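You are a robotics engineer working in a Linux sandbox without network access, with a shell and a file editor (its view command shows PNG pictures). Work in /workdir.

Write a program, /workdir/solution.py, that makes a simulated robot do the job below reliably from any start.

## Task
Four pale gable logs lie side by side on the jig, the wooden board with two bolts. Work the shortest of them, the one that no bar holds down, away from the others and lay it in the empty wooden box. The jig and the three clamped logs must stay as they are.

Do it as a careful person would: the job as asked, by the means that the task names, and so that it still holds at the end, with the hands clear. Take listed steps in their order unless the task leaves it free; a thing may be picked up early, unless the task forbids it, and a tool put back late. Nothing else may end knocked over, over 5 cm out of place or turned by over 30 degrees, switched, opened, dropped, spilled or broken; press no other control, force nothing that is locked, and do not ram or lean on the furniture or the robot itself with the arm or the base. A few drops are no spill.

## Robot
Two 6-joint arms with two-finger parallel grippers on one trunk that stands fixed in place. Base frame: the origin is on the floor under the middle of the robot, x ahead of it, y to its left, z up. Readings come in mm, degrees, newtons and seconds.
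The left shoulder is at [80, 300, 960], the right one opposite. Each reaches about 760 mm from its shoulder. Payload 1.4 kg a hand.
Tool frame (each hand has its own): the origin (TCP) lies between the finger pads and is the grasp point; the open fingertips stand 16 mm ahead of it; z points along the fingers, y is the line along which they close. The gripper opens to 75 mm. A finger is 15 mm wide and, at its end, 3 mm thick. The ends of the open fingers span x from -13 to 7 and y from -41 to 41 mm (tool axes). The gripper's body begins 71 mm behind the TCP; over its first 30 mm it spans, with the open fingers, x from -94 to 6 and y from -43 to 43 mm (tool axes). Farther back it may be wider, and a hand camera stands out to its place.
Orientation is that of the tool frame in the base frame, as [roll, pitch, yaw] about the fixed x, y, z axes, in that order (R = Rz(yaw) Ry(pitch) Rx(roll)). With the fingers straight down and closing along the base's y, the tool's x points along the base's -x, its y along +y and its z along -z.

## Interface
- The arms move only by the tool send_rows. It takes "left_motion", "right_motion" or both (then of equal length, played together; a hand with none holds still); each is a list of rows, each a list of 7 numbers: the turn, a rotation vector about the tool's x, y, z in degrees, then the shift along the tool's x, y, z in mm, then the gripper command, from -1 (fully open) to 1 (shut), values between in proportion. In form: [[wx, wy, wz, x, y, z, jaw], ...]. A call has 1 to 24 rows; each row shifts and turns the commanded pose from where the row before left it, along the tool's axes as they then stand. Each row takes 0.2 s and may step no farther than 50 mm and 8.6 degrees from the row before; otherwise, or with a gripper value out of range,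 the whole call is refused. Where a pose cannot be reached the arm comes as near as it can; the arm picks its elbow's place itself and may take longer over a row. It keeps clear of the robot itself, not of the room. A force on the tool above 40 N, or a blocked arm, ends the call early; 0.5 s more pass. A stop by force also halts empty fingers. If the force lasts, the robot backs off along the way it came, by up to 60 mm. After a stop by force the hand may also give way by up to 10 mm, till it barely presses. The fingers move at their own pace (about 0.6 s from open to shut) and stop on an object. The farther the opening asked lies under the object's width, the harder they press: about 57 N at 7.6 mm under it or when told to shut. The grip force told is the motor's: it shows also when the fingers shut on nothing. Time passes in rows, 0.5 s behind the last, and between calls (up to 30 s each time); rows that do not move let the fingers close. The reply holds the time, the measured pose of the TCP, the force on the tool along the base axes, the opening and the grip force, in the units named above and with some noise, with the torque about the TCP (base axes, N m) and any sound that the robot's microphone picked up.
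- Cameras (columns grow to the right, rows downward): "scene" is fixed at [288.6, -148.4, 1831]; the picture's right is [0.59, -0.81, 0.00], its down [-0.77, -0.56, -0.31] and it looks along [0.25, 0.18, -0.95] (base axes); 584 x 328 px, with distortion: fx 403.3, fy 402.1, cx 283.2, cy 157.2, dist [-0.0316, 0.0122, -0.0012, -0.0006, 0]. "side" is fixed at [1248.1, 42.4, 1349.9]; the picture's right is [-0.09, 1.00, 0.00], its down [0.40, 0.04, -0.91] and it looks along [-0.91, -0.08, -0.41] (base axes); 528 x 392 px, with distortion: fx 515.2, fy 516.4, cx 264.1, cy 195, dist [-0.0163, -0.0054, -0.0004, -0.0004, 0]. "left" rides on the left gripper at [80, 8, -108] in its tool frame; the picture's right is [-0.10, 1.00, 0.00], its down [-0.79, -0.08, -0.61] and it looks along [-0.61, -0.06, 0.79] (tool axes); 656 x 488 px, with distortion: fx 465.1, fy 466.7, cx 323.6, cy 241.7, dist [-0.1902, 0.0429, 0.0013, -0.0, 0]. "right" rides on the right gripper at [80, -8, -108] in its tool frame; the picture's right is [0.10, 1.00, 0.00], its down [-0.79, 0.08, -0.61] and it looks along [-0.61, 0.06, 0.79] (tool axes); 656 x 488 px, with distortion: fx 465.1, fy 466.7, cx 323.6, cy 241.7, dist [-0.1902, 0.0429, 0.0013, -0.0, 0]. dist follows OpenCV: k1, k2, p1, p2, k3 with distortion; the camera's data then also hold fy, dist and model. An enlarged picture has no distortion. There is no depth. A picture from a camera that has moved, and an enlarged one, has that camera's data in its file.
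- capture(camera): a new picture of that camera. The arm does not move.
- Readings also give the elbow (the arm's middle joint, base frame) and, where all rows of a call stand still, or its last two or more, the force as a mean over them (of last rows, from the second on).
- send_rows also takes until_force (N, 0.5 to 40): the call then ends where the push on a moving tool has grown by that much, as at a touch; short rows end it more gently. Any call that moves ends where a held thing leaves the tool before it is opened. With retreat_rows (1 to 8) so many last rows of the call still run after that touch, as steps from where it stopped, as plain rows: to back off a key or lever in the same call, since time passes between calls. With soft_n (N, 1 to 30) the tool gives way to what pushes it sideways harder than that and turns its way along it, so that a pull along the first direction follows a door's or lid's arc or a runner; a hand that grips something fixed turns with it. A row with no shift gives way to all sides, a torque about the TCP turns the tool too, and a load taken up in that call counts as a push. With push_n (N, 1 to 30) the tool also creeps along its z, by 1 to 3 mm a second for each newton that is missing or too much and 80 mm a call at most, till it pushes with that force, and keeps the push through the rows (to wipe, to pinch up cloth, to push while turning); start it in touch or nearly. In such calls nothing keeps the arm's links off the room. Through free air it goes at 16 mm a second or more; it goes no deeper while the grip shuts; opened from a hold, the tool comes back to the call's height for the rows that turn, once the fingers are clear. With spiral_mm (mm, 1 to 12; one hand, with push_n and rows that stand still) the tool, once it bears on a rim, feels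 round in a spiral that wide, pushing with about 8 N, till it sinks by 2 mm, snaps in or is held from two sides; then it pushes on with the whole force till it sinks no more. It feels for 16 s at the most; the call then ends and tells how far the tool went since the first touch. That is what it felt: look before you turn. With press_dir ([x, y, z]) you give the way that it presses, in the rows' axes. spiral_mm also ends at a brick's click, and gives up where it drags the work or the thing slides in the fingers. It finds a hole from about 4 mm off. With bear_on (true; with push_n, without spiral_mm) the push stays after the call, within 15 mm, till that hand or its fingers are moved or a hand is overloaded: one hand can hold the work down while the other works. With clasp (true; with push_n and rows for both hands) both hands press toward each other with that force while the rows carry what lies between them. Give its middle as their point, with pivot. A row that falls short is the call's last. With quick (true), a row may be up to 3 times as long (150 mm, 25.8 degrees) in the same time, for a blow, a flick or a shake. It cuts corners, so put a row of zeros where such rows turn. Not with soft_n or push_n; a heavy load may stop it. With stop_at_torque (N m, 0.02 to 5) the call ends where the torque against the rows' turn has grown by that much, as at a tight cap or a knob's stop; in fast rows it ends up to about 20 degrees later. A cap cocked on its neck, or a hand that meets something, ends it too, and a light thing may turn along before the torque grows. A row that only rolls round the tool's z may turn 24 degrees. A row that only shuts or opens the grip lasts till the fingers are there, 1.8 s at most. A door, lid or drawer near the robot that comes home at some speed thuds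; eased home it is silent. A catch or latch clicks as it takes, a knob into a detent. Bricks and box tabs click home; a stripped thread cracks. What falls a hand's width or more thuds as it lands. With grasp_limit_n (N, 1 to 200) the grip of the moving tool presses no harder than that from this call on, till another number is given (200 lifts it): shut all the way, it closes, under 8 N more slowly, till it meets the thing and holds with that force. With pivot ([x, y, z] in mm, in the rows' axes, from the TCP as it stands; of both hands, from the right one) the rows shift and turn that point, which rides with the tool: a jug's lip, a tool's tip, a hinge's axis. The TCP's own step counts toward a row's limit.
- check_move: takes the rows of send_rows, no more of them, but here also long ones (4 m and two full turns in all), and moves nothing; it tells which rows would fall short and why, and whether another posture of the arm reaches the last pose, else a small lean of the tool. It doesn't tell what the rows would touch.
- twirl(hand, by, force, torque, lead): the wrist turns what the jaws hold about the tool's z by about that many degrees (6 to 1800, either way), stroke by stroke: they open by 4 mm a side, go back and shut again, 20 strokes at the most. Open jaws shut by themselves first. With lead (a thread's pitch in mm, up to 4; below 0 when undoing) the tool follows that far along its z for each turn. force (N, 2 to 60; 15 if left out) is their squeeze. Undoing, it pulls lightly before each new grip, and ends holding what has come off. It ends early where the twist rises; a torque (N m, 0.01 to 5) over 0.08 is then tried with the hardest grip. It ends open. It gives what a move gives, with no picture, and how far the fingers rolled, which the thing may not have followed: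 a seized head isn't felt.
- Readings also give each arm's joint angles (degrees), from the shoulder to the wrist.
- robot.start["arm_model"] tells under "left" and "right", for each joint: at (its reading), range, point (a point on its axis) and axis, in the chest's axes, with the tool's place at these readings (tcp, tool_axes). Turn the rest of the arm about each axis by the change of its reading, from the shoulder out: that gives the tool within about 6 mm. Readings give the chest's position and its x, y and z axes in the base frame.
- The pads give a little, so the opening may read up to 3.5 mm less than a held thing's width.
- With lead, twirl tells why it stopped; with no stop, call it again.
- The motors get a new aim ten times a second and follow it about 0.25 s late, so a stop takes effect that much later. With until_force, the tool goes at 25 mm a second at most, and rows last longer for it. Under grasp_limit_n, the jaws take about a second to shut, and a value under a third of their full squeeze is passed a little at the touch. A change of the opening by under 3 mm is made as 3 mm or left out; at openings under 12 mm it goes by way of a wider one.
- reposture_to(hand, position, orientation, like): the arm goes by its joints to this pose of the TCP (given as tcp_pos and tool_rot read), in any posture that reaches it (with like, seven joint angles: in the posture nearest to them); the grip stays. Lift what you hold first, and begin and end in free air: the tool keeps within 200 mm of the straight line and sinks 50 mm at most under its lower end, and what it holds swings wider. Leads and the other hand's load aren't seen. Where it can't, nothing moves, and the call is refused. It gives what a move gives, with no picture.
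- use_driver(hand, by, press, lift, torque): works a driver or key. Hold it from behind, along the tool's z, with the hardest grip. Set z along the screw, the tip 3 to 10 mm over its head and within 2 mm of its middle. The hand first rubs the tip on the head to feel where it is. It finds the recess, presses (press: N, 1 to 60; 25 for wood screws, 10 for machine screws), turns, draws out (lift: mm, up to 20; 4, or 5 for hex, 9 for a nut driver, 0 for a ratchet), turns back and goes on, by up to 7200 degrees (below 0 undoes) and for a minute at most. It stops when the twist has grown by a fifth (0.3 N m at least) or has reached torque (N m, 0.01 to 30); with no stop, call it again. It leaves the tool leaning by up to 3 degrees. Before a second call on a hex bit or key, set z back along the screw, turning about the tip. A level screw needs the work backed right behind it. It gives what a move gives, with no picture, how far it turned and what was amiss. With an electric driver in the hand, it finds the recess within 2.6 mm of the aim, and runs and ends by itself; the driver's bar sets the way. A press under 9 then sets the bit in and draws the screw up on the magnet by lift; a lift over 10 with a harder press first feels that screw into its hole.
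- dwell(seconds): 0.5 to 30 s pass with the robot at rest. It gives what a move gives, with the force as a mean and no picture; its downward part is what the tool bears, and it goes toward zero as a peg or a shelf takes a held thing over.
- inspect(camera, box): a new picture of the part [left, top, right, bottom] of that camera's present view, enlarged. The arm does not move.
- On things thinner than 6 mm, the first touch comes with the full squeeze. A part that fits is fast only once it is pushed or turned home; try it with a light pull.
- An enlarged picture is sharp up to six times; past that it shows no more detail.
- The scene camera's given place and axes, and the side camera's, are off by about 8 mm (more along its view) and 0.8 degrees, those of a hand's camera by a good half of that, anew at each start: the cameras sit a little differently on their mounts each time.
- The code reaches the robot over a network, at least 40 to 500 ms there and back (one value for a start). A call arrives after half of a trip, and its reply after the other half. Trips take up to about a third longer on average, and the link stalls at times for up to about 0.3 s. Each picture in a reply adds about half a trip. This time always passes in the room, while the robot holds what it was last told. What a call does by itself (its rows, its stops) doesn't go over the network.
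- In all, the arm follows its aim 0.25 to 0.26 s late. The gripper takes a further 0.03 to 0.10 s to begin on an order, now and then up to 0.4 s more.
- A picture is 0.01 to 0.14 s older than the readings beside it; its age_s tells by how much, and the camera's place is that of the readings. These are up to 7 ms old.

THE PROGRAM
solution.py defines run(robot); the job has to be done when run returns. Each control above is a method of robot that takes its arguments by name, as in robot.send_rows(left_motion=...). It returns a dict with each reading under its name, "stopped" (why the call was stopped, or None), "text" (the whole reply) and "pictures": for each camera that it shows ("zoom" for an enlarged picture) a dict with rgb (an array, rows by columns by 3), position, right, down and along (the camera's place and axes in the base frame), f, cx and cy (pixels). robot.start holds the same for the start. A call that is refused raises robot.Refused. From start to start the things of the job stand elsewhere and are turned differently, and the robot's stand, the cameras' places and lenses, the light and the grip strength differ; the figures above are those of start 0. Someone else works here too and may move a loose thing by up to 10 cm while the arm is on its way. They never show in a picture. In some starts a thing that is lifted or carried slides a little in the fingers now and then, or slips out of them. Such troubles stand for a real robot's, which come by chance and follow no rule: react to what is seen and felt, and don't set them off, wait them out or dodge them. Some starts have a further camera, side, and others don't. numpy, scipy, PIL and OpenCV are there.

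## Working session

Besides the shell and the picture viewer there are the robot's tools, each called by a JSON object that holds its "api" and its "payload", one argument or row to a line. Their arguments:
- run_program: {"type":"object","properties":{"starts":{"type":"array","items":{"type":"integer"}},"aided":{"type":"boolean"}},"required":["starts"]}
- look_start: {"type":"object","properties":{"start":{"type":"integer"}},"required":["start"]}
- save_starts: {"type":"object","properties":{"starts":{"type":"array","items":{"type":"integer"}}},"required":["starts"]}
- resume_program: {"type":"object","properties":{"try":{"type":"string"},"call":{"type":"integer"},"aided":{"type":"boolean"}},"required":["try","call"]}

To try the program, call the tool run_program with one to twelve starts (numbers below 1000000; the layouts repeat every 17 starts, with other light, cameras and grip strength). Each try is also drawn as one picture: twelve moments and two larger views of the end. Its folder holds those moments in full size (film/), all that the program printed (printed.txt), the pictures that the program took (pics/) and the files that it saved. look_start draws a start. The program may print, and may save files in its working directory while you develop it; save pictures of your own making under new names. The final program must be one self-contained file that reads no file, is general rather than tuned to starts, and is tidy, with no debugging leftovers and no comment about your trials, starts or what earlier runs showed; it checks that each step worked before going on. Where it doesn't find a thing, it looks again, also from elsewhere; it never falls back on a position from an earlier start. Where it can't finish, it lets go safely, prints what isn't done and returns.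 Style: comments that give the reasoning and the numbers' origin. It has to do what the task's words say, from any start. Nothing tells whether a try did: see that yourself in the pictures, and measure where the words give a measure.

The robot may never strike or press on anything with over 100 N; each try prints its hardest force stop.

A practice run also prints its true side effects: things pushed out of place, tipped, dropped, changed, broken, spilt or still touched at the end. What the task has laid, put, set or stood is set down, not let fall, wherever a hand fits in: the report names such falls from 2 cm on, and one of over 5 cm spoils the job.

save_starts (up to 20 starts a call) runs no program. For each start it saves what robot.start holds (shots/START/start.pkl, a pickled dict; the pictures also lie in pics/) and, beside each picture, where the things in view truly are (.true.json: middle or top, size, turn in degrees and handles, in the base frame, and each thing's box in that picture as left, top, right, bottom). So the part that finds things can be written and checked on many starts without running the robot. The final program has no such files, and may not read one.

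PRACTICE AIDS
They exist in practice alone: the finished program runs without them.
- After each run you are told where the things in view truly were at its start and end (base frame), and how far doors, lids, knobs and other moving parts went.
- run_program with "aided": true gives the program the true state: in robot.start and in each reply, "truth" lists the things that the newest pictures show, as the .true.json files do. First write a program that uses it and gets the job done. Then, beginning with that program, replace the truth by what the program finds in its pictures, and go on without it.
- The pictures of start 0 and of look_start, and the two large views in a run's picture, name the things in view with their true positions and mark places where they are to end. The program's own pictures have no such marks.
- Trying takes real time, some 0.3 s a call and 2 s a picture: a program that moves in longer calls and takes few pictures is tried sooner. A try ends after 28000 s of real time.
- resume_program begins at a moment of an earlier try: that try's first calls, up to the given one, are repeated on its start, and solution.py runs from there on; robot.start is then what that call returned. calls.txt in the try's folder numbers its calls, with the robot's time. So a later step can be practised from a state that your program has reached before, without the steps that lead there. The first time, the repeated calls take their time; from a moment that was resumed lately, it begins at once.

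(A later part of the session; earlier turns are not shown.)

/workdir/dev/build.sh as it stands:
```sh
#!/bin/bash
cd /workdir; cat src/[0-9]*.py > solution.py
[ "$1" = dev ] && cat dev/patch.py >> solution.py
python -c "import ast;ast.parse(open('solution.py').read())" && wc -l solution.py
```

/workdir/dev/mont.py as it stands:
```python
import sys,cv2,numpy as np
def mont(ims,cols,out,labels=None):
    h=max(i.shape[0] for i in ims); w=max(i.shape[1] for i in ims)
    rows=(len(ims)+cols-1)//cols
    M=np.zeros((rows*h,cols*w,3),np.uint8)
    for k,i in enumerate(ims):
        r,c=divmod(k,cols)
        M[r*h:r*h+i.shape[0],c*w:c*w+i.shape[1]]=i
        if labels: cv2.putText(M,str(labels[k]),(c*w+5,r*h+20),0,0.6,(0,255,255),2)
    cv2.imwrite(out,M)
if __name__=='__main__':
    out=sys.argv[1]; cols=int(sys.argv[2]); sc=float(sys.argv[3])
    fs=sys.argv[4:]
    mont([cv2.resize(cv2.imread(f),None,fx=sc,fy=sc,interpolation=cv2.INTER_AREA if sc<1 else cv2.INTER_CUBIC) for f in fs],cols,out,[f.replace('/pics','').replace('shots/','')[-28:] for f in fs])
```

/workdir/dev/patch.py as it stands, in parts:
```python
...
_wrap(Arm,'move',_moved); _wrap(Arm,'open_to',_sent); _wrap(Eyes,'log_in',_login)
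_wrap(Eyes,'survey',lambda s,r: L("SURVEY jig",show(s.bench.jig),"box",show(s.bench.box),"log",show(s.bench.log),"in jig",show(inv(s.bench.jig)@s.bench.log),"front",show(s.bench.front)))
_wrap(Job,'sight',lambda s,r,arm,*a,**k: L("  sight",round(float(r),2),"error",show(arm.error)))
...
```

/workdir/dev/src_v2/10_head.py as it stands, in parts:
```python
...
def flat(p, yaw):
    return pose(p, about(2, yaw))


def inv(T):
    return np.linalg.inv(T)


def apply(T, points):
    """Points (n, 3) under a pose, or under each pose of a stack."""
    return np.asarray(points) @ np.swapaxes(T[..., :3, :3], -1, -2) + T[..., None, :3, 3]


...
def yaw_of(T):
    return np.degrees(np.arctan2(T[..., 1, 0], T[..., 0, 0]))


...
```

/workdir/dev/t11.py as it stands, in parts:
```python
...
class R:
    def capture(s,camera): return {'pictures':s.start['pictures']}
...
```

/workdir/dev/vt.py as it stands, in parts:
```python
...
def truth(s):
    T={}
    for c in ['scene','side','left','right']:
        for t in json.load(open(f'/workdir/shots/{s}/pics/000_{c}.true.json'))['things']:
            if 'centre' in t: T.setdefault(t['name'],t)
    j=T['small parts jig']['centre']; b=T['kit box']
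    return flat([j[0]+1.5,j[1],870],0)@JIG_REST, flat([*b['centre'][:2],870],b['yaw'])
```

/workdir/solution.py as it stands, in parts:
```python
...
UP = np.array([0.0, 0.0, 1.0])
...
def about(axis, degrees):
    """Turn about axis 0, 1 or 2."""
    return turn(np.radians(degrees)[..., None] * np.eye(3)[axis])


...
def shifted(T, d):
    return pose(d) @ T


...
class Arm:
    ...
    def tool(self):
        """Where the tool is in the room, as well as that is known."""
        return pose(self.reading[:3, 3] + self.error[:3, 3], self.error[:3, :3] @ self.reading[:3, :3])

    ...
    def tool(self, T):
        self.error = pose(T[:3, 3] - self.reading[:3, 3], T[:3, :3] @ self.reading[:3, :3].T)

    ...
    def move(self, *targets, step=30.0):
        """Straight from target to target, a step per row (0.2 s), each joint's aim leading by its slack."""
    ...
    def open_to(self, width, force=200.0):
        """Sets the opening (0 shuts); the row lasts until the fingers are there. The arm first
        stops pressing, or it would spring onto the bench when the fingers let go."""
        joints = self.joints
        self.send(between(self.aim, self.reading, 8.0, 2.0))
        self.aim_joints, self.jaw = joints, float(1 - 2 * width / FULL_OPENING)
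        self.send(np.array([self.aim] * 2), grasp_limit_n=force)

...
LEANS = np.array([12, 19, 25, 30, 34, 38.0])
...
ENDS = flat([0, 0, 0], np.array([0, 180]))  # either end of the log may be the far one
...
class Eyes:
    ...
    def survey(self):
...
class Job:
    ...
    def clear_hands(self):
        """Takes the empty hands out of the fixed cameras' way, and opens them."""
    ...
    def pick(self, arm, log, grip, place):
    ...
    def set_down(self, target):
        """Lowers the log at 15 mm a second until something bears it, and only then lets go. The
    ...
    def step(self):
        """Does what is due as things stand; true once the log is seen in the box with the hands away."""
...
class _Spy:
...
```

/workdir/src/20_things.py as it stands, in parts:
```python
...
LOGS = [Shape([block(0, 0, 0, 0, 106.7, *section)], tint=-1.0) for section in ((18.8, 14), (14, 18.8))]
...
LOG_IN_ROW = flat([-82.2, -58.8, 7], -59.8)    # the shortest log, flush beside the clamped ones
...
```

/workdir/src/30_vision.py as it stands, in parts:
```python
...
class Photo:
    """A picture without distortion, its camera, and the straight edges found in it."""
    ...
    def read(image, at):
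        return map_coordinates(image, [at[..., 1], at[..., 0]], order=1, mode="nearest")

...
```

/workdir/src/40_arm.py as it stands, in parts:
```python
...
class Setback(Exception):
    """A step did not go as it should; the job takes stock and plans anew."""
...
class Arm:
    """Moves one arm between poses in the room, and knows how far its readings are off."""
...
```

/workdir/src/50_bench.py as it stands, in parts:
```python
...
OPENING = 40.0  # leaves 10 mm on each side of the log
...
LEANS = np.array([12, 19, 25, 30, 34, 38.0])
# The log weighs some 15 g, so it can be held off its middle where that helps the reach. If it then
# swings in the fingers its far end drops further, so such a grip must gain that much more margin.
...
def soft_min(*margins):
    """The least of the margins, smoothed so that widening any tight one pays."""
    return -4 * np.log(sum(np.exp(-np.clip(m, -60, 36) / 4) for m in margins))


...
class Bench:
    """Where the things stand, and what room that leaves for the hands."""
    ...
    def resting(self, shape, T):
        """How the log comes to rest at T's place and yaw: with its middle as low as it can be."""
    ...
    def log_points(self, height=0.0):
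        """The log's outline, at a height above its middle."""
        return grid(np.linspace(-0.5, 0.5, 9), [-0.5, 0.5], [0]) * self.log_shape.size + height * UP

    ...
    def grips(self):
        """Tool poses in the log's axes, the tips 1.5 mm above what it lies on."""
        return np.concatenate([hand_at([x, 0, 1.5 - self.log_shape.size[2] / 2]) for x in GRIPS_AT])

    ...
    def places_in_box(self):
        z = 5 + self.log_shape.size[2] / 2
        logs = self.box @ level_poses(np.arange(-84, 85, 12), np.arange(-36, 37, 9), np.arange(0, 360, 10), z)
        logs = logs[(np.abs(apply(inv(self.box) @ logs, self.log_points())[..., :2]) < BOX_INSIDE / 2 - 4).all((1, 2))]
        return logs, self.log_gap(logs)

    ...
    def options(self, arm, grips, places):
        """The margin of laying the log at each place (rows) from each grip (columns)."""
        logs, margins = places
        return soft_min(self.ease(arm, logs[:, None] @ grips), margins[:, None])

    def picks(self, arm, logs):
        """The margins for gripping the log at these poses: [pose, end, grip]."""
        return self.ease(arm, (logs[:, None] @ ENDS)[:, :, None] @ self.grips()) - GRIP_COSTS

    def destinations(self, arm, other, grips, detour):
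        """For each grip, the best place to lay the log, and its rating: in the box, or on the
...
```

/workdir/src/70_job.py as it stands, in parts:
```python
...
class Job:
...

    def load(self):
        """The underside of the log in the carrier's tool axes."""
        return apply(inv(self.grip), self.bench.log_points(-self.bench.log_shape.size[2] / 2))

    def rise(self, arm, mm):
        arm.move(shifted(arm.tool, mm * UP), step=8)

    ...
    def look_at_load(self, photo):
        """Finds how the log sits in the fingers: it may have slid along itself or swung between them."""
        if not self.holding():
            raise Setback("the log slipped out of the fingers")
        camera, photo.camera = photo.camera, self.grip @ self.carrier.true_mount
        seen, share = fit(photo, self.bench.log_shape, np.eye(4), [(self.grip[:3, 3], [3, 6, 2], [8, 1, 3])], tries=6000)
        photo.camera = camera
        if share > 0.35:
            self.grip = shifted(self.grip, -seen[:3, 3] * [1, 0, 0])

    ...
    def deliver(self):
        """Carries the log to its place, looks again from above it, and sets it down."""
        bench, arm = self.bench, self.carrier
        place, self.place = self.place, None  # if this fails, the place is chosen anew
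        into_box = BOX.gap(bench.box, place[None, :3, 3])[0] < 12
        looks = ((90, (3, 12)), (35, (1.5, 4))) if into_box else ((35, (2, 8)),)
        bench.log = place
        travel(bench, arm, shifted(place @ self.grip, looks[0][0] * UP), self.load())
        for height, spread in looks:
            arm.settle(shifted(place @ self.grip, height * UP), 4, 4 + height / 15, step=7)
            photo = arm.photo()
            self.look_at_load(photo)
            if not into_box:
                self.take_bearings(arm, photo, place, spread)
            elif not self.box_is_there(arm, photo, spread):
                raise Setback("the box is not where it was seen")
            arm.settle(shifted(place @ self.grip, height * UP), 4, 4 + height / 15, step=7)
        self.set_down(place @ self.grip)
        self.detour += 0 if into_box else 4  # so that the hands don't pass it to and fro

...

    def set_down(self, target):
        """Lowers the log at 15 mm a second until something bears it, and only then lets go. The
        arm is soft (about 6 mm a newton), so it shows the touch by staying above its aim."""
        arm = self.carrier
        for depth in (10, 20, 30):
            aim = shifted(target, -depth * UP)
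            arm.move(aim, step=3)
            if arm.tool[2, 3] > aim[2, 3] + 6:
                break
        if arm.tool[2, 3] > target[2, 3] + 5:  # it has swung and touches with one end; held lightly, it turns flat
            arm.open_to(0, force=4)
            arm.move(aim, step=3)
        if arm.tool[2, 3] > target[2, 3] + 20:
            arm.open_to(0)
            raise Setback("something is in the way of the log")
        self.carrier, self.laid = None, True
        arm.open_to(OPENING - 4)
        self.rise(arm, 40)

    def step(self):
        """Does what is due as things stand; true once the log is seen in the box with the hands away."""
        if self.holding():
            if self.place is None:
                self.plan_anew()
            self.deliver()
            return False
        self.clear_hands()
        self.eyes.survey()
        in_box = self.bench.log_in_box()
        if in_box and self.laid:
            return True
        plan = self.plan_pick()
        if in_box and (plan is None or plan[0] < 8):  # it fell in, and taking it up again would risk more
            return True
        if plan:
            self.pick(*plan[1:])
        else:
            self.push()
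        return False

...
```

```bash
cd /workdir && for d in runs/016_* runs/017_*; do echo $d; grep SURVEY $d/log.txt | sed 's/SURVEY jig//; s/box.*//' | tr -s ' ' | tr '\n' '|'; echo; done; echo; tac runs/017_start19/log.txt | awk '/^deliver/{print; exit} {print}' | tac | cut -c1-210 | head -34
```

```text
runs/016_start3
 [624.3 185.9 886.4] [-0. -4.5 -0.2] | [624.4 185.9 886.4] [ 0. -4.5 -0.2] | [624.4 185.9 886.4] [-0. -4.5 -0.2] | [624.4 185.9 886.4] [-0. -4.5 -0.2] | [624.3 185.9 886.4] [-0. -4.5 -0.2] |
runs/016_start7
 [663.2 271.8 886.4] [ 0. -4.5 0.4] | [663.4 271.9 886.4] [ 0. -4.5 0.4] | [663.5 271.9 886.4] [-0. -4.5 0.4] | [663.4 271.9 886.4] [-0. -4.5 0.4] | [663.5 271.9 886.4] [ 0. -4.5 0.4] | [663.4 271.9 886.4] [ 0. -4.5 0.4] |
runs/017_start17
 [667.4 237. 886.4] [-0. -4.5 0.4] | [667.2 236.9 886.4] [ 0. -4.5 0.3] | [667.1 236.9 886.4] [ 0. -4.5 0.3] | [667.1 236.9 886.4] [ 0. -4.5 0.3] |
runs/017_start18
 [622.9 280.7 886.4] [-0. -4.5 0.5] | [623. 280.8 886.4] [ 0. -4.5 0.5] | [622.9 280.8 886.4] [ 0. -4.5 0.5] | [623. 280.8 886.4] [-0. -4.5 0.5] |
runs/017_start19
 [619.6 180.3 886.4] [ 0. -4.5 -0.3] | [619.2 180.2 886.4] [-0. -4.5 -0.3] | [619.2 180.2 886.4] [ 0. -4.5 -0.3] | [619.2 180.2 886.4] [ 0. -4.5 -0.3] | [619.2 180.2 886.4] [ 0. -4.5 -0.3] |
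runs/017_start21
 [665.7 281.7 886.4] [ 0. -4.5 0.1] | [665.9 281.7 886.4] [-0. -4.5 0.1] | [666. 281.8 886.4] [-0. -4.5 0.1] | [665.9 281.8 886.4] [-0. -4.5 0.1] |
runs/017_start22
 [608.9 231.4 886.4] [ 0. -4.5 0.5] | [608.8 231.7 886.4] [ 0. -4.5 0.5] | [609.2 231.5 886.4] [ 0. -4.5 0.6] | [609.3 231.6 886.4] [ 0. -4.5 0.6] | [609.3 231.6 886.4] [ 0. -4.5 0.6] |
runs/017_start23
 [681.8 177.1 886.4] [ 0. -4.5 0.2] | [681.9 177.5 886.4] [ 0. -4.5 0. ] | [681.9 177.5 886.4] [ 0. -4.5 0. ] | [681.9 177.5 886.4] [-0. -4.5 0. ] |

deliver t=59
    r move to [ 514.5 -286.2  982.4] err [ 1.  -0.5 -2.1] [-0.1 -0.1 -0.3] q [ 0.5 30.7 65.9 60.9 85.7 -9.5] lead [-0.2 -0.9  0.1  0.2 -0.5 -0.5] w 18.2 
TRUE t=None shortest gable log [551.0, -284.0, 954.0] 10.0 19 [930.0, 979.0]
  fit#45 LOG 0.75 d [ -3.8   0.1 -15.9] [-0.7 18.5  0.4]
  LOAD grip [-34.7   0.   10.4] [180.  25. 180.] tool [ 515.5 -286.4  980.4] [-180.    25.1 -170.8]
  fit#46 hBOX 0.58 d [ 4.3  3.3 -1.7] [ 0.2 -0.8  0.1]
  sight 0.58 error [-3.7  1.2  2.8] [-0.1 -1.4 -2. ]
  fit#47 BOX 0.57 d [ 0.  -0.2  0. ] [-0.4 -0.  -0. ]
    r move to [ 518.2 -285.5  982.4] err [-1.   0.8 -1.6] [ 0.3  0.4 -0. ] q [ 0.9 31.4 65.3 60.4 85.3 -9.3] lead [ 0.2  0.4 -0.3 -0.6 -0.3  0.2] w 18.2 
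    r move to [ 518.2 -285.5  927.4] err [ 0.9  1.1 -0.8] [ 0.3 -0.2 -0.1] q [ 1.  31.1 78.3 47.1 85.3 -9.2] lead [ 0.1  0.5  0.2 -0.1 -0.1 -0. ] w 18.2 
TRUE t=None shortest gable log [558.0, -280.0, 899.0] 10.0 18 [876.0, 923.0]
  fit#48 LOG 0.56 d [ 0.1  0.1 -8.4] [-0.  11.3  0.5]
  LOAD grip [-34.7   0.   10.4] [180.  25. 180.] tool [ 519.1 -284.4  926.8] [ 179.7   25.3 -170.7]
  fit#49 hBOX 0.63 d [ 0.3  1.9 -0.4] [-0.1  0.   0.2]
  sight 0.63 error [-4.1 -0.7  3.2] [-0.  -1.4 -2.2]
  fit#50 BOX 0.62 d [-0. -0. -0.] [-0.  0. -0.]
set_down t=61
    r move to [ 518.2 -285.5  882.4] err [13.7  0.6 21.4] [ 0.4 -4.2 -0. ] q [ 1.  31.3 84.3 37.  85.  -9.3] lead [ 0.3  2.3  1.5  0.9  0.4 -0.2] w 18.2 
    r open_to 0 {'force': 4} [ 532.3 -285.8  904.9] w 18.9
    r move to [ 518.2 -285.5  882.4] err [10.3  0.4 14.4] [-0.  -3.1 -0.1] q [ 1.2 31.8 84.8 37.1 85.6 -9.3] lead [ 0.1  1.8  1.   1.5 -0.1 -0.1] w 18.9 
    r open_to 36.0 {} [ 528.8 -286.2  897.8] w 36.0
    r move to [ 528.8 -286.2  937.8] err [-0.1  0.2 -3.9] [ 0.   0.4 -0.1] q [ 1.  30.7 78.  45.2 85.5 -9.3] lead [ 0.1 -1.  -0.4  0.5  0.1 -0.1] w 36.0 
clear_hands t=62
    r move to [ 310. -370.  990.] err [-0.6 -0.1 -0.4] [-0.1 -0.  -0.3] q [-14.6  -0.5 102.7  69.1  89.3  -6.6] lead [-0.3 -0.3  0.1  0.6  0.2 -0.5] w 36.0 
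    r open_to 75.0 {} [ 309.6 -369.7  989.6] w 74.9
TRUE t=None shortest gable log [571.0, -279.0, 882.0] 10.0 0 [875.0, 889.0]
TRUE t=None kit box [582.0, -276.0, 900.0] 10.0 0 [870.0, 930.0]
  fit#51 JIG 0.72 d [0.  0.  5.6] [ 0.   0.1 -0. ]
  fit#52 BOX 0.75 d [14.6  1.7  4. ] [-0.  -0.2 -0.2]
  fit#53 BOX 0.79 d [ 0.  -0.2  3.9] [-0.  -0.2 -0. ]
  log_in#54 scene r=70 score 0.92 LOG [ 567.9 -278.3  882. ] [-0.1  0.   9.2]
SURVEY jig [619.2 180.2 886.4] [ 0.  -4.5 -0.3] box [ 578.9 -276.2  870. ] [0.  0.  9.2] log [ 567.9 -278.3  882. ] [0.  0.  9.2] in jig [ -49.5 -458.7   -0.5] [0.7 4.4 9.5] front [431.4  80.3 870. ] [ 0.   0. 
```

```bash
cd /workdir && awk '/^PUSH/,/^clear_hands/' runs/017_start22/log.txt | cut -c1-200 | head -30;  awk '/^PUSH/,/^clear_hands/' runs/017_start17/log.txt | cut -c1-200 | head -30
```

```text
PUSH left [526.4 171.8 886.9] [  3.4  -2.3 -59.3] [63.5  0.  12.2] [180.  30. 180.]
    l open_to 0 {} [309.5 369.8 989.1] w 0.0
    l move to [529.3 156.3 977.5] err [ 1.  -1.9  5.1] [-0.1 -0.5 -0.1] q [ 13.7  33.   63.8  56.8  69.7 -41.9] lead [ 0.  -0.6  1.2 -0.8 -0.3 -0.3] w 0.0 
  fit#7 hJIGBOX 0.68 d [12.5 -6.  15.6] [-1.  -3.8  1.3]
  sight 0.68 error [ -8.6   6.6 -10.9] [ 0.9  3.8 -1.3]
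  fit#8 LOG 0.69 d [1.3 0.6 0.1] [-0.   0.1  0.1]
    l move to [544.  138.8 942.2] err [ 2.1 -0.2 -2.2] [-0.  -0.1  0.2] q [ 15.8  36.   67.5  45.4  71.5 -38.3] lead [ 0.3  0.2  0.9 -0.4  0.3  0.2] w 0.0 
  fit#9 hJIGBOX 0.71 d [-0.5 -1.3  0.3] [-0.3 -0.   0. ]
  sight 0.71 error [ -8.1   7.6 -11.7] [ 1.3  3.9 -1.3]
  fit#10 LOG 0.62 d [-0.8 -0.4  0. ] [-0.2  0.2 -0.3]
    l move to [551.4 127.1 920.3] err [-0.2 -0.1 -0.3] [ 0.3 -0.1  0.1] q [ 17.   38.2  68.3  42.2  71.7 -37.4] lead [ 0.1  0.8  0.4 -0.3 -0.1  0.2] w 0.0 
  fit#11 hJIGBOX 0.72 d [-0.  -0.7 -0.6] [-0.2 -0.  -0. ]
  sight 0.72 error [ -8.1   8.1 -11.5] [ 1.5  3.9 -1.3]
  fit#12 LOG 0.82 d [ 0.3 -0.6 -0.3] [-0.2  0.6  0. ]
    l move to [556.9 119.6 906.5] err [-0.9  0.1 -2.5] [0.  0.1 0.1] q [ 17.4  40.8  67.6  40.5  71.1 -36.5] lead [ 0.2  1.  -1.1  0.2 -0.4  0.1] w 0.0 
    l move to [558.7 117.  901.4] err [ 1.1 -2.1 -1.4] [-0.3 -0.  -0.2] q [ 17.7  42.1  66.4  40.2  70.9 -36.5] lead [ 0.1  0.6 -0.3 -0.2 -0.1  0.1] w 0.0 
    l move to [515.5 190.1 898. ] err [2.5 0.2 0.4] [-0.4 -0.4 -0.2] q [  9.7  28.4  88.6  33.9  66.9 -43.8] lead [ 0.  -0.8  0.5  0.1  0.1 -0. ] w 0.0 
    l move to [518.  190.3 933.5] err [-0.9  0.  -1.8] [ 0.1  0.3 -0.1] q [  9.8  27.2  82.7  41.4  66.9 -43.8] lead [-0.  -0.9 -0.6  0.4  0.1 -0. ] w 0.0 
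clear_hands t=10
PUSH left [584.4 177.8 886.9] [  3.4  -2.3 -59.4] [62.4  0.  11.9] [180.  34. 180.]
    l open_to 0 {} [310.1 370.7 991. ] w 0.0
    l move to [584.3 167.7 973.6] err [-0.  -0.9  1.3] [-0.   0.1 -0.2] q [  9.8  46.8  43.3  62.5  65.2 -44.6] lead [ 0.2 -1.2  1.5 -1.3 -0.3 -0.1] w 0.0 
  fit#7 hJIGBOX 0.65 d [  7.2 -10.9   7.3] [ 1.  -2.  -1.4]
  sight 0.65 error [-2.8 10.2 -3.2] [-0.9  2.   1.3]
  fit#8 LOG 0.71 d [1.4 0.4 0.2] [-0.3 -0.1  0. ]
    l move to [600.1 148.1 940.3] err [ 0.   1.2 -3.9] [-0.   0.5  0.1] q [ 12.7  51.1  44.2  55.2  66.9 -43.3] lead [ 0.4  0.3  0.3 -0.8  0.5  0.3] w 0.0 
  fit#9 hJIGBOX 0.69 d [ 0.1 -1.5 -0.6] [-0.2  0.   0.1]
  sight 0.69 error [-3.1 11.7 -2.9] [-0.8  2.   1.3]
  fit#10 LOG 0.72 d [-1.3  0.3  0.6] [ 0.   0.  -0.1]
    l move to [607.7 135.6 920. ] err [ 1.3 -1.2 -0.7] [-0.2 -0.1 -0. ] q [ 14.2  54.5  42.2  52.7  67.4 -42. ] lead [ 0.3  0.3  0.4 -0.8  0.5  0.2] w 0.0 
  fit#11 hJIGBOX 0.66 d [-0.5  0.   0.4] [-0.  0.  0.]
  sight 0.66 error [-2.7 11.7 -3.4] [-0.7  1.9  1.3]
  fit#12 LOG 0.81 d [ 0.2 -0.1 -0.1] [ 0.4  0.  -0.1]
    l move to [613.4 127.6 906.7] err [ 1.9 -0.3  4.2] [-0.1 -0.6  0.2] q [ 14.9  56.7  40.   52.1  68.4 -41.4] lead [ 0.3  0.8  0.3 -0.4  0.3  0.1] w 0.0 
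    l move to [615.4 124.7 901.9] err [ 1.9 -1.3 -0.3] [ 0.1 -0.2  0. ] q [ 15.3  58.3  38.8  51.9  68.4 -41.2] lead [ 0.2  0.3  0.7 -0.5  0.2  0. ] w 0.0 
    l move to [572.4 197.9 898.6] err [-0.4 -0.4 -1.3] [0.1 0.  0.2] q [  8.1  40.2  71.9  39.9  64.9 -47.9] lead [-0.3 -0.8  0.3 -0.2 -0.5 -0.5] w 0.0 
    l move to [572.  197.5 932.3] err [-1.   3.4 -3.1] [ 0.3  0.1 -0.1] q [  7.8  39.2  66.1  47.   65.  -48.4] lead [-0.1 -0.6 -1.1  0.6  0.3  0. ] w 0.0 
clear_hands t=10
```

```bash
cd /workdir && cat dev/t10.py; ls shots | tr '\n' ' '; sed -n 1,40p dev/vt.py
```

```text
exec(open('dev/vt.py').read())
class R: pass
for s in range(17):
    r=R(); r.start=pickle.load(open(f'shots/{s}/start.pkl','rb')); arms=[Arm(r,'left'),Arm(r,'right')]
    b=Bench(); b.jig,b.box=truth(s); b.front=flat([b.jig[0,3]-189,0,870],0); b.overview=Photo(r.start['pictures']['scene']); b.overview.wood*=0
    t=time.time()
    home=b.resting(LOGS[0],b.jig@LOG_IN_ROW); b.log=b.jig@shifted(LOG_IN_ROW,[0,-52,0])
    pk=b.picks(arms,b.log[None])[:,:,0]
    L,m=b.destinations(arms[0],arms[1],b.grips()); tot=np.minimum(m,pk[0,0]); i=tot.argmax()
    d=b.options(arms[0],b.grips(),b.places_in_box()).max(0); dr=b.options(arms[1],b.grips(),b.places_in_box()).max(0)
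    print(s,'jig',b.jig[:2,3],'box',b.box[:2,3],round(yaw_of(b.box)),'Ldirect',d.max().round(1),'R',dr.max().round(1),LEANS[dr.argmax()%6],dr.argmax()//6,'->',LEANS[i%6],i//6,'pick',pk[0,0,i].round(1),L[i][:3,3],round(yaw_of(L[i])),m[i].round(1),round(time.time()-t,1))
print(show(home),show(b.jig@LOG_IN_ROW),b.picks(arms,home[None]).max())
0 1 10 11 12 13 14 15 16 2 3 4 5 6 7 8 9 import sys,glob,pickle,json,time,os
sys.path.insert(0,'/workdir/dev')
from mont import mont
for f in sorted(glob.glob('/workdir/src/[1-8]*.py')): exec(compile(open(f).read(),f,'exec'))
np.set_printoptions(precision=1,suppress=True,linewidth=200)
def loadpic(f):
    c=json.load(open(f[:-4]+'.json')); c['rgb']=cv2.imread(f)[...,::-1].copy(); return c
def draw(ph,items,scale=1,edges=False):
    im=cv2.resize(np.ascontiguousarray(ph.rgb[...,::-1]),None,fx=scale,fy=scale,interpolation=cv2.INTER_CUBIC)
    if edges:
        for (x,y),t in zip(ph.edge_at,ph.edge_trust): im[int(np.clip((y+.5)*scale,0,im.shape[0]-1)),int(np.clip((x+.5)*scale,0,im.shape[1]-1))]=(255,int(255*t),0)
    for sh,T in items:
        s=ph.samples(sh,T,[i for i in items if i[0] is not sh],400)
        if not len(s[0]): continue
        _,_,miss,_,_=ph.match(s,T[None])
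        for (x,y),m in zip(ph.project(apply(T,s[0])),np.linalg.norm(miss[0],axis=1)):
            cv2.circle(im,(int(((x+.5)*scale-.5)*16),int(((y+.5)*scale-.5)*16)),16,(0,200,0) if m<1.5 else (0,0,255),-1,cv2.LINE_AA,4)
    return im
def show(T): return f"{T[:3,3]} rpy {Rotation.from_matrix(T[:3,:3]).as_euler('xyz',degrees=True)}"
def rtool(rep,side): return pose(rep[side+'_tcp_pos'],Rotation.from_euler('xyz',rep[side+'_tool_rot'],degrees=True).as_matrix())
def calib(s,side):
    d=pickle.load(open(f'/workdir/shots/{s}/start.pkl','rb')); ph=Photo(d['pictures'][side]); M=inv(rtool(d,side))@ph.camera; ph.camera=M
    F,sc=fit(ph,OpenFingers(75),np.eye(4),[(M[:3,3],.45,5.)],tries=4000)
    return M,inv(F)@M
def handphoto(f,cal,w):
    ph=Photo(loadpic(f)); tool=ph.camera@inv(cal[0]); ph.camera=tool@cal[1]; mask_fingers(ph,tool,w); return ph,tool
def truth(s):
    T={}
    for c in ['scene','side','left','right']:
        for t in json.load(open(f'/workdir/shots/{s}/pics/000_{c}.true.json'))['things']:
            if 'centre' in t: T.setdefault(t['name'],t)
    j=T['small parts jig']['centre']; b=T['kit box']
    return flat([j[0]+1.5,j[1],870],0)@JIG_REST, flat([*b['centre'][:2],870],b['yaw'])
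```

```bash
cd /workdir && cat > dev/t10.py <<'E'
exec(open('dev/vt.py').read())
class R: pass
GRIP_COSTS=GRIP_COSTS*0
for s in range(17):
    r=R(); r.start=pickle.load(open(f'shots/{s}/start.pkl','rb')); arms=[Arm(r,'left'),Arm(r,'right')]
    b=Bench(); b.jig,b.box=truth(s); b.front=flat([b.jig[0,3]-189,0,870],0); b.overview=Photo(r.start['pictures']['scene']); 
    for im in b.overview.smooth: im*=0
    t=time.time()
    home=b.resting(LOGS[0],b.jig@LOG_IN_ROW); b.log=b.resting(LOGS[0],flat(home[:3,3]+[-52,49,0],-51))
    pk=b.picks(arms[0],b.log[None])[0].max(0)
    L,m=b.destinations(arms[0],arms[1],b.grips(),3); tot=soft_min(m,pk)
    d=b.options(arms[0],b.grips(),b.places_in_box()).max(0); dr=b.options(arms[1],b.grips(),b.places_in_box()).max(0)
    f=lambda v: v.reshape(-1,6).max(1).round(0).astype(int)
    print(s,'jig',b.jig[:2,3].round().astype(int),'box',b.box[:2,3].astype(int),round(yaw_of(b.box)),'pick',f(pk),'Ldirect',f(d),'R',f(dr),'dest',f(m),'tot',f(tot),round(time.time()-t,1))
E
python dev/t10.py
```

```text
0 jig [668 230] box [ 563 -148] 116 pick [10 18  3 25] Ldirect [6 7 1 7] R [15 14 15 14] dest [11 11 11 11] tot [ 8 11  2 11] 8.4
1 jig [618 280] box [ 501 -151] 84 pick [10 18  3 25] Ldirect [ 8  7 10  7] R [24 24 24 24] dest [18 18 18 18] tot [ 9 15  3 17] 16.4
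2 jig [618 180] box [ 567 -278] 10 pick [10 18  3 25] Ldirect [-60 -44 -60 -33] R [24 24 24 24] dest [19 19 19 19] tot [10 16  3 18] 20.9
3 jig [618 180] box [ 563 -208] -120 pick [10 18  3 25] Ldirect [-31 -17 -50  -8] R [24 24 21 24] dest [19 19 19 19] tot [10 16  3 18] 11.7
4 jig [668 280] box [ 614 -109] -125 pick [10 18  3 25] Ldirect [-25 -11 -42  -4] R [20 21 18 21] dest [17 17 17 17] tot [ 9 14  3 16] 10.3
5 jig [618 230] box [ 552 -136] -66 pick [10 18  3 25] Ldirect [10 12  6 13] R [16 14 15 14] dest [12 12 12 13] tot [ 8 11  2 13] 10.1
6 jig [668 180] box [ 580 -299] -170 pick [10 18  3 25] Ldirect [-60 -60 -60 -54] R [24 24 23 24] dest [18 19 18 19] tot [ 9 15  3 18] 16.5
7 jig [668 280] box [628 -59] -1 pick [10 18  3 25] Ldirect [3 4 1 3] R [20 20 17 20] dest [15 15 13 15] tot [ 9 14  2 15] 9.3
8 jig [668 230] box [ 602 -129] -41 pick [10 18  3 25] Ldirect [ 4  5 -8  4] R [18 17 14 16] dest [13 13 13 13] tot [ 8 12  2 12] 8.5
9 jig [618 180] box [ 522 -278] -100 pick [10 18  3 25] Ldirect [-29 -15 -46  -6] R [24 24 24 24] dest [19 19 19 19] tot [10 16  3 18] 15.8
10 jig [668 230] box [ 641 -127] 77 pick [10 18  3 25] Ldirect [-28 -14 -45  -7] R [ 9  8 11  8] dest [8 8 8 8] tot [6 7 2 8] 10.6
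11 jig [618 280] box [545 -73] 178 pick [10 18  3 25] Ldirect [19 19 14 19] R [23 24 21 24] dest [19 19 14 19] tot [10 16  3 18] 3.7
12 jig [618 230] box [ 547 -150] -92 pick [10 18  3 25] Ldirect [2 2 1 1] R [21 22 19 21] dest [17 17 17 17] tot [ 9 15  3 17] 9.3
13 jig [618 230] box [ 546 -120] 106 pick [10 18  3 25] Ldirect [12 13 10 13] R [16 14 15 14] dest [12 13 11 13] tot [ 8 12  2 13] 8.7
14 jig [668 230] box [ 675 -161] 98 pick [10 18  3 25] Ldirect [-51 -34 -60 -24] R [ 8  4  0 -1] dest [5 5 5 5] tot [4 4 1 5] 13.9
15 jig [668 180] box [ 585 -218] -95 pick [10 18  3 25] Ldirect [-28 -14 -45  -5] R [16 15 15 14] dest [13 13 13 13] tot [ 8 12  2 13] 9.7
16 jig [618 230] box [ 541 -108] -119 pick [10 18  3 25] Ldirect [8 5 3 0] R [24 24 21 24] dest [17 17 17 17] tot [ 9 14  3 15] 9.0
```

```bash
cd /workdir && cat > dev/exp5.py <<'E'

def run(robot):
    global GRIPS_AT, GRIP_COSTS
    raw = robot; robot = _Spy(robot)
    job = Job(robot); bench = job.bench
    def true_log(arm):
        r = raw.capture(camera=arm.side)
        for t in r.get("truth") or []:
            if t["name"] == "shortest gable log" and "centre" in t:
                d = np.array(t["centre"]) - arm.tool[:3, 3]; h = yaw_of(arm.tool) + 180
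                d = about(2, -h) @ d
                return f"({d[0]:.0f},{d[1]:.0f},{d[2]:.0f}) t{t.get('tilt')} w{arm.width:.1f}"
        return "?"
    for _ in range(8):
        try:
            job.step()
            if job.laid: break
        except Setback as e: print("S", e)
    for k, off in enumerate([-2, -22, -36] * 3):
        GRIPS_AT = np.array([float(off)]); GRIP_COSTS = np.zeros(6); out = []
        try:
            job.clear_hands(); job.eyes.survey()
            arm, picks = max(((a, bench.picks(a, bench.log[None])[0]) for a in job.arms), key=lambda p: p[1].max())
            if picks.max() < 3: print("no grip"); break
            end, i = np.unravel_index(picks.argmax(), picks.shape)
            log = bench.log @ ENDS[end]
            job.pick(arm, log, bench.grips()[i], log)
            out.append(true_log(arm)); T = shifted(job.origin, [0, 0, 45])
            for j in range(6):
                arm.move(shifted(T, [0, 30 * (-1) ** j, 0]), step=12); out.append(true_log(arm))
            arm.move(job.origin); arm.open_to(0, force=6); out.append("soft " + true_log(arm))
            job.set_down(shifted(job.origin, -35 * UP))
        except Setback as e: out.append("!! " + str(e)[-90:])
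        print(off, arm.side[0], LEANS[i], " ".join(out))
E
dev/build.sh dev && cat dev/exp5.py >> solution.py
```

```text
1291 solution.py
```

{"api": "run_program", "payload": {
  "starts": [19,22],
  "aided": true
}}

```text
start 19: the program ran to its end; ended at 622 s after 421 calls; force stops 0; side effects: none; picture: runs/018_start19/film.png
truly, at the start (base frame, mm): shortest gable log middle [536.0, 121.0, 887.0], turned -60.0 degrees; kit box top [567.0, -278.0, 875.0], turned 10.0 degrees; short gable log middle [552.0, 131.0, 888.0], turned -60.0 degrees; long gable log middle [569.0, 141.0, 890.0], turned -60.0 degrees; longest gable log middle [586.0, 151.0, 891.0], turned -60.0 degrees; small parts jig middle [617.0, 180.0, 905.0], turned -90.0 degrees; long hold-down bar middle [609.0, 147.0, 906.0], turned -33.0 degrees; kit box middle [567.0, -278.0, 900.0], turned 10.0 degrees; left wing nut middle [611.0, 145.0, 921.0], turned -90.0 degrees; heel block middle [667.0, 111.0, 897.0], turned -120.0 degrees; eraser middle [735.0, 340.0, 876.0], turned -102.0 degrees; heel block middle [615.0, 21.0, 893.0], turned -60.0 degrees; pine offcut middle [741.0, -240.0, 877.0], turned -133.0 degrees
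truly, at the end (base frame, mm): shortest gable log middle [560.0, -160.0, 877.0], turned -9.0 degrees; kit box top [607.0, -254.0, 875.0], turned 3.0 degrees; kit box middle [607.0, -254.0, 900.0], turned 3.0 degrees; heel block middle [614.0, 21.0, 893.0], turned -60.0 degrees; pine offcut middle [744.0, -150.0, 877.0], turned -125.0 degrees; pine offcut middle [750.0, -195.0, 877.0], turned -9.0 degrees; pine offcut middle [744.0, -240.0, 877.0], turned -130.0 degrees; right wing nut middle [780.0, -100.0, 878.0], turned -90.0 degrees; short gable log middle [552.0, 131.0, 888.0], turned -60.0 degrees; long gable log middle [569.0, 141.0, 890.0], turned -60.0 degrees; heel block middle [667.0, 111.0, 897.0], turned -120.0 degrees; left wing nut middle [611.0, 146.0, 921.0], turned -90.0 degrees; longest gable log middle [586.0, 151.0, 891.0], turned -60.0 degrees; long hold-down bar middle [609.0, 148.0, 906.0], turned -33.0 degrees; small parts jig middle [617.0, 180.0, 905.0], turned -90.0 degrees; sanding block middle [750.0, -420.0, 885.0], turned -82.0 degrees
-2 r 25.0 (7,-0,-9) t1 w18.5 (8,-1,-8) t0 w18.9 (7,0,-9) t0 w18.2 (8,-1,-9) t0 w18.2 (7,0,-8) t0 w18.2 (8,-1,-8) t0 w18.2 (7,-1,-9) t0 w18.2 soft (8,-1,-9) t1 w18.9
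-22 r 25.0 (28,-1,-11) t1 w18.2 (28,-2,-11) t0 w18.2 (28,-1,-11) t0 w18.2 (29,-2,-11) t0 w18.2 (27,-0,-10) t0 w18.2 (29,-1,-11) t0 w18.2 (28,-0,-10) t1 w18.2 soft (29,-2,-10) t1 w18.9
-36 r 25.0 (44,-1,-12) t1 w18.5 (45,-2,-12) t1 w18.5 (43,-1,-12) t1 w18.5 (45,-2,-12) t1 w18.5 (43,-1,-12) t1 w18.5 (44,-2,-13) t1 w18.5 (44,-1,-12) t1 w18.5 soft (45,-2,-12) t1 w19.2
-2 r 25.0 (8,-1,-13) t2 w18.5 (10,-2,-12) t1 w18.5 (9,-1,-13) t3 w18.2 (9,-2,-12) t3 w18.2 (9,-1,-12) t3 w18.2 (9,-2,-12) t2 w18.2 (8,-1,-12) t3 w18.2 soft (9,-1,-12) t3 w19.2
-22 r 25.0 (30,0,-12) t1 w18.5 (30,-1,-19) t10 w18.2 (30,-0,-19) t10 w18.2 (30,-1,-20) t10 w18.2 (29,-0,-18) t9 w18.2 (31,-1,-19) t9 w18.2 (30,0,-19) t9 w18.2 soft (31,0,-15) t3 w18.9
-36 r 25.0 (43,-1,-12) t1 w18.5 (44,-2,-12) t1 w18.5 (43,-1,-12) t1 w18.5 (43,-2,-12) t1 w18.5 (43,-1,-12) t1 w18.5 (44,-2,-12) t1 w18.5 (43,-1,-12) t1 w18.5 soft (44,-1,-8) t7 w19.2
-2 r 38.0 (12,-1,-11) t1 w18.5 (12,-0,-11) t0 w18.5 (11,1,-11) t0 w18.5 (12,-1,-11) t0 w18.5 (10,-0,-11) t0 w18.5 (12,-1,-11) t1 w18.5 (10,-1,-11) t1 w18.5 soft (11,0,-10) t5 w19.2
-22 r 38.0 (30,-0,-10) t0 w18.5 (31,-1,-11) t1 w18.5 (30,-0,-11) t0 w18.5 (32,-1,-11) t0 w18.5 (29,0,-11) t1 w18.5 (31,-1,-11) t1 w18.5 (30,1,-13) t3 w18.2 soft (30,1,-10) t4 w18.9
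-36 r 38.0 (42,-0,-11) t1 w18.5 (43,-3,-11) t1 w18.5 (42,-0,-11) t1 w18.5 (43,-1,-11) t1 w18.5 (42,0,-12) t1 w18.5 (44,-2,-11) t1 w18.5 (42,0,-11) t1 w18.5 soft (43,1,-6) t6 w19.2

start 22: the program ran to its end; ended at 507 s after 391 calls; force stops 0; side effects: none; picture: runs/018_start22/film.png
truly, at the start (base frame, mm): shortest gable log middle [536.0, 171.0, 887.0], turned -60.0 degrees; kit box top [552.0, -136.0, 875.0], turned -66.0 degrees; short gable log middle [552.0, 181.0, 888.0], turned -60.0 degrees; long gable log middle [569.0, 191.0, 890.0], turned -60.0 degrees; longest gable log middle [586.0, 201.0, 891.0], turned -60.0 degrees; kit box middle [552.0, -136.0, 900.0], turned -66.0 degrees; small parts jig middle [617.0, 230.0, 905.0], turned -90.0 degrees; long hold-down bar middle [609.0, 197.0, 906.0], turned -33.0 degrees; left wing nut middle [611.0, 195.0, 921.0], turned -90.0 degrees; heel block middle [667.0, 161.0, 897.0], turned -120.0 degrees; heel block middle [615.0, 71.0, 893.0], turned -60.0 degrees; eraser middle [735.0, 390.0, 876.0], turned -102.0 degrees; sanding block middle [750.0, -370.0, 885.0], turned -82.0 degrees; pine offcut middle [741.0, -190.0, 877.0], turned -133.0 degrees; pine offcut middle [750.0, -145.0, 877.0], turned -9.0 degrees; pine offcut middle [744.0, -100.0, 877.0], turned -125.0 degrees
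truly, at the end (base frame, mm): shortest gable log middle [529.0, 12.0, 877.0], turned 2.0 degrees; kit box top [555.0, -155.0, 875.0], turned -67.0 degrees; heel block middle [615.0, 71.0, 893.0], turned -60.0 degrees; kit box middle [555.0, -155.0, 900.0], turned -67.0 degrees; short gable log middle [552.0, 181.0, 888.0], turned -60.0 degrees; long gable log middle [569.0, 191.0, 890.0], turned -60.0 degrees; longest gable log middle [586.0, 201.0, 891.0], turned -60.0 degrees; left wing nut middle [611.0, 195.0, 921.0], turned -90.0 degrees; long hold-down bar middle [609.0, 197.0, 906.0], turned -33.0 degrees; heel block middle [667.0, 161.0, 897.0], turned -120.0 degrees; small parts jig middle [617.0, 230.0, 905.0], turned -90.0 degrees; pine offcut middle [744.0, -100.0, 877.0], turned -125.0 degrees; right wing nut middle [780.0, -50.0, 878.0], turned -90.0 degrees; pine offcut middle [750.0, -145.0, 877.0], turned -9.0 degrees; pine offcut middle [741.0, -190.0, 877.0], turned -133.0 degrees; table insert middle [900.0, 150.0, 865.0], turned -90.0 degrees
truly, parts that move: left cupboard door turns from 0 (shut) to 110 (open) degrees: 0 at the start, 0 to 0 on the way, 0 at the end
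-2 l 38.0 (17,-1,-13) t1 w18.4 (15,-3,-12) t0 w18.4 (19,1,-11) t1 w18.4 (15,-3,-13) t1 w18.4 (18,0,-11) t1 w18.4 (15,-3,-13) t1 w18.4 (18,-0,-11) t1 w18.4 soft (16,-2,-12) t1 w19.1
-22 l 38.0 !! ow 5 (left hand): the held thing left the tool; the commanded pose is now the measured one
-36 r 38.0 (52,-2,-11) t1 w18.4 (53,-3,-10) t1 w18.4 (52,-1,-11) t1 w18.4 (53,-2,-11) t1 w18.4 (52,-1,-10) t1 w18.4 (54,-3,-11) t1 w18.4 (52,-0,-10) t1 w18.4 soft (53,-2,-5) t6 w19.1
-2 r 38.0 (16,-1,-10) t1 w18.4 (18,-2,-10) t1 w18.4 (16,-0,-10) t1 w18.4 (17,-1,-10) t1 w18.4 (15,0,-10) t1 w18.4 (17,-2,-10) t1 w18.4 (16,-1,-10) t1 w18.4 soft (18,-1,-8) t5 w19.1
-22 r 38.0 (36,-2,-22) t17 w18.5 (37,-1,-20) t16 w18.2 (35,0,-21) t17 w18.2 (37,-1,-21) t16 w18.2 (35,0,-20) t17 w18.2 (37,-1,-20) t16 w18.2 (35,1,-21) t16 w18.2 soft (37,-2,-20) t16 w19.0
-36 r 30.0 (48,-1,-12) t1 w18.4 (50,-2,-11) t0 w18.4 (47,-1,-11) t1 w18.4 (49,-3,-11) t1 w18.4 (48,-1,-11) t1 w18.4 (49,-3,-10) t1 w18.4 (47,-1,-10) t1 w18.4 soft (49,-3,-11) t1 w19.1
-2 l 38.0 (17,-0,-11) t2 w18.4 (16,-4,-11) t0 w18.4 (19,1,-9) t1 w18.4 (16,-3,-11) t1 w18.4 (19,1,-10) t1 w18.4 (16,-3,-11) t1 w18.4 (18,0,-10) t1 w18.4 soft (17,-2,-10) t1 w19.1
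-22 r 38.0 (35,-1,-11) t1 w18.4 (37,-2,-10) t1 w18.4 (35,-0,-10) t1 w18.4 (37,-3,-10) t1 w18.4 (35,-0,-11) t1 w18.4 (38,-2,-11) t1 w18.4 (36,-1,-11) t1 w18.4 soft (37,-3,-9) t1 w19.1
-36 l 34.0 (48,-3,-13) t1 w18.5 (48,-4,-12) t1 w18.4 (50,-0,-11) t0 w18.4 (48,-4,-12) t1 w18.4 (50,1,-12) t0 w18.4 (48,-3,-12) t1 w18.4 (50,-0,-11) t1 w18.4 soft (49,-1,-10) t2 w19.1
```

```bash
cd /workdir && for d in runs/016_* runs/017_* runs/018_start22; do grep -A2 "^set_down" $d/log.txt | grep "move to" | sed 's/.*err//; s/\].*//' | tr '\n' ' '; echo; done
python - <<'E'
p='/workdir/src/50_bench.py'; s=open(p).read()
old=s[s.index("# The log weighs some 15 g"):s.index("ENDS = ")]
new='''# The log weighs some 15 g, so it can be held off its middle where that helps the reach. But if it
# slides it then swings, by about a degree for each mm, so such a grip must gain that much margin.
GRIPS_AT = np.array([-2, -22, 20, -36.0])
GRIP_COSTS = np.repeat([0, 3.5, 3.5, 9], len(LEANS))
'''
s=s.replace(old,new); open(p,'w').write(s)
p='/workdir/src/70_job.py'; s=open(p).read()
old=s[s.index("    def load(self):"):s.index("    def rise(")]
new='''    def load(self):
        """The log's underside in the carrier's tool axes, lower by what an off-centre grip may let it sag."""
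        sag = self.bench.log_shape.size[2] / 2 + 0.5 * abs(self.grip[0, 3])
        return apply(inv(self.grip), self.bench.log_points(-sag))

'''
s=s.replace(old,new)
s=s.replace('''            self.grip = shifted(self.grip, -seen[:3, 3] * [1, 0, 0])''','''            self.grip = shifted(self.grip, (inv(seen) @ self.grip - self.grip)[:3, 3] * [1, 0, 0])''')
s=s.replace('''"""Finds how the log sits in the fingers: it may have slid along itself or swung between them."""''','''"""Checks that the log is still held, and finds how far it has slid along itself."""''')
s=s.replace("((90, (3, 12)), (35, (1.5, 4))) if into_box else ((35, (2, 8)),)","((90, (3, 12)), (42, (1.5, 4))) if into_box else ((42, (2, 8)),)")
old=s[s.index("    def set_down("):s.index("    def step(")]
new='''    def set_down(self, target):
        """Lowers the log at 15 mm a second until something bears it, and only then lets go. The
        arm is soft (about 6 mm a newton), so it shows the touch by staying above its aim.
        A grip of 5 N carries the log easily, yet lets it turn flat if it touches with one end."""
        arm = self.carrier
        arm.open_to(0, force=5)
        for depth in (9, 18, 27):
            arm.move(shifted(target, -depth * UP), step=3)
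            if arm.tool[2, 3] > target[2, 3] - depth + 5:
                break
        if arm.tool[2, 3] > target[2, 3] + 18:
            arm.open_to(0)
            raise Setback("something is in the way of the log")
        self.carrier, self.laid = None, True
        arm.open_to(OPENING - 4)
        self.rise(arm, 40)

'''
s=s.replace(old,new); open(p,'w').write(s)
E
dev/build.sh dev
```

```text
 [ 1.7 -1.7 10.1  [-0.4  2.3  9.9 
 [ 3.3 -2.9 11.5  [14.3 -6.9 34.   [ 3.1 -0.6 11.2 
 [12.1 -7.1 20.2  [ 1.4 -1.1 14.5 
 [ 2.2 -2.4  9.2  [ 1.   0.4 10.5 
 [ 4.3 -4.2 11.1  [13.7  0.6 21.4 
 [-0.4 -1.3 11.1  [ 1.8 -0.4 10.5 
 [ 0.1 -2.5 10.1  [-1.5  0.1  9.8 
 [-0.1  0.4 10.4  [ 1.2 -2.3  7.8 
 [ 2.5 -3.6 10.3  [ 6.5 -2.6 10.2  [4.4 3.1 9.6  [4.4 1.2 8.4  [ 4.6  2.9 11.   [3.1 2.3 9.7  [ 6.1 -3.2  9.   [6.8 5.7 8.8  [ 4.4 -2.3  8.6 
1290 solution.py
```

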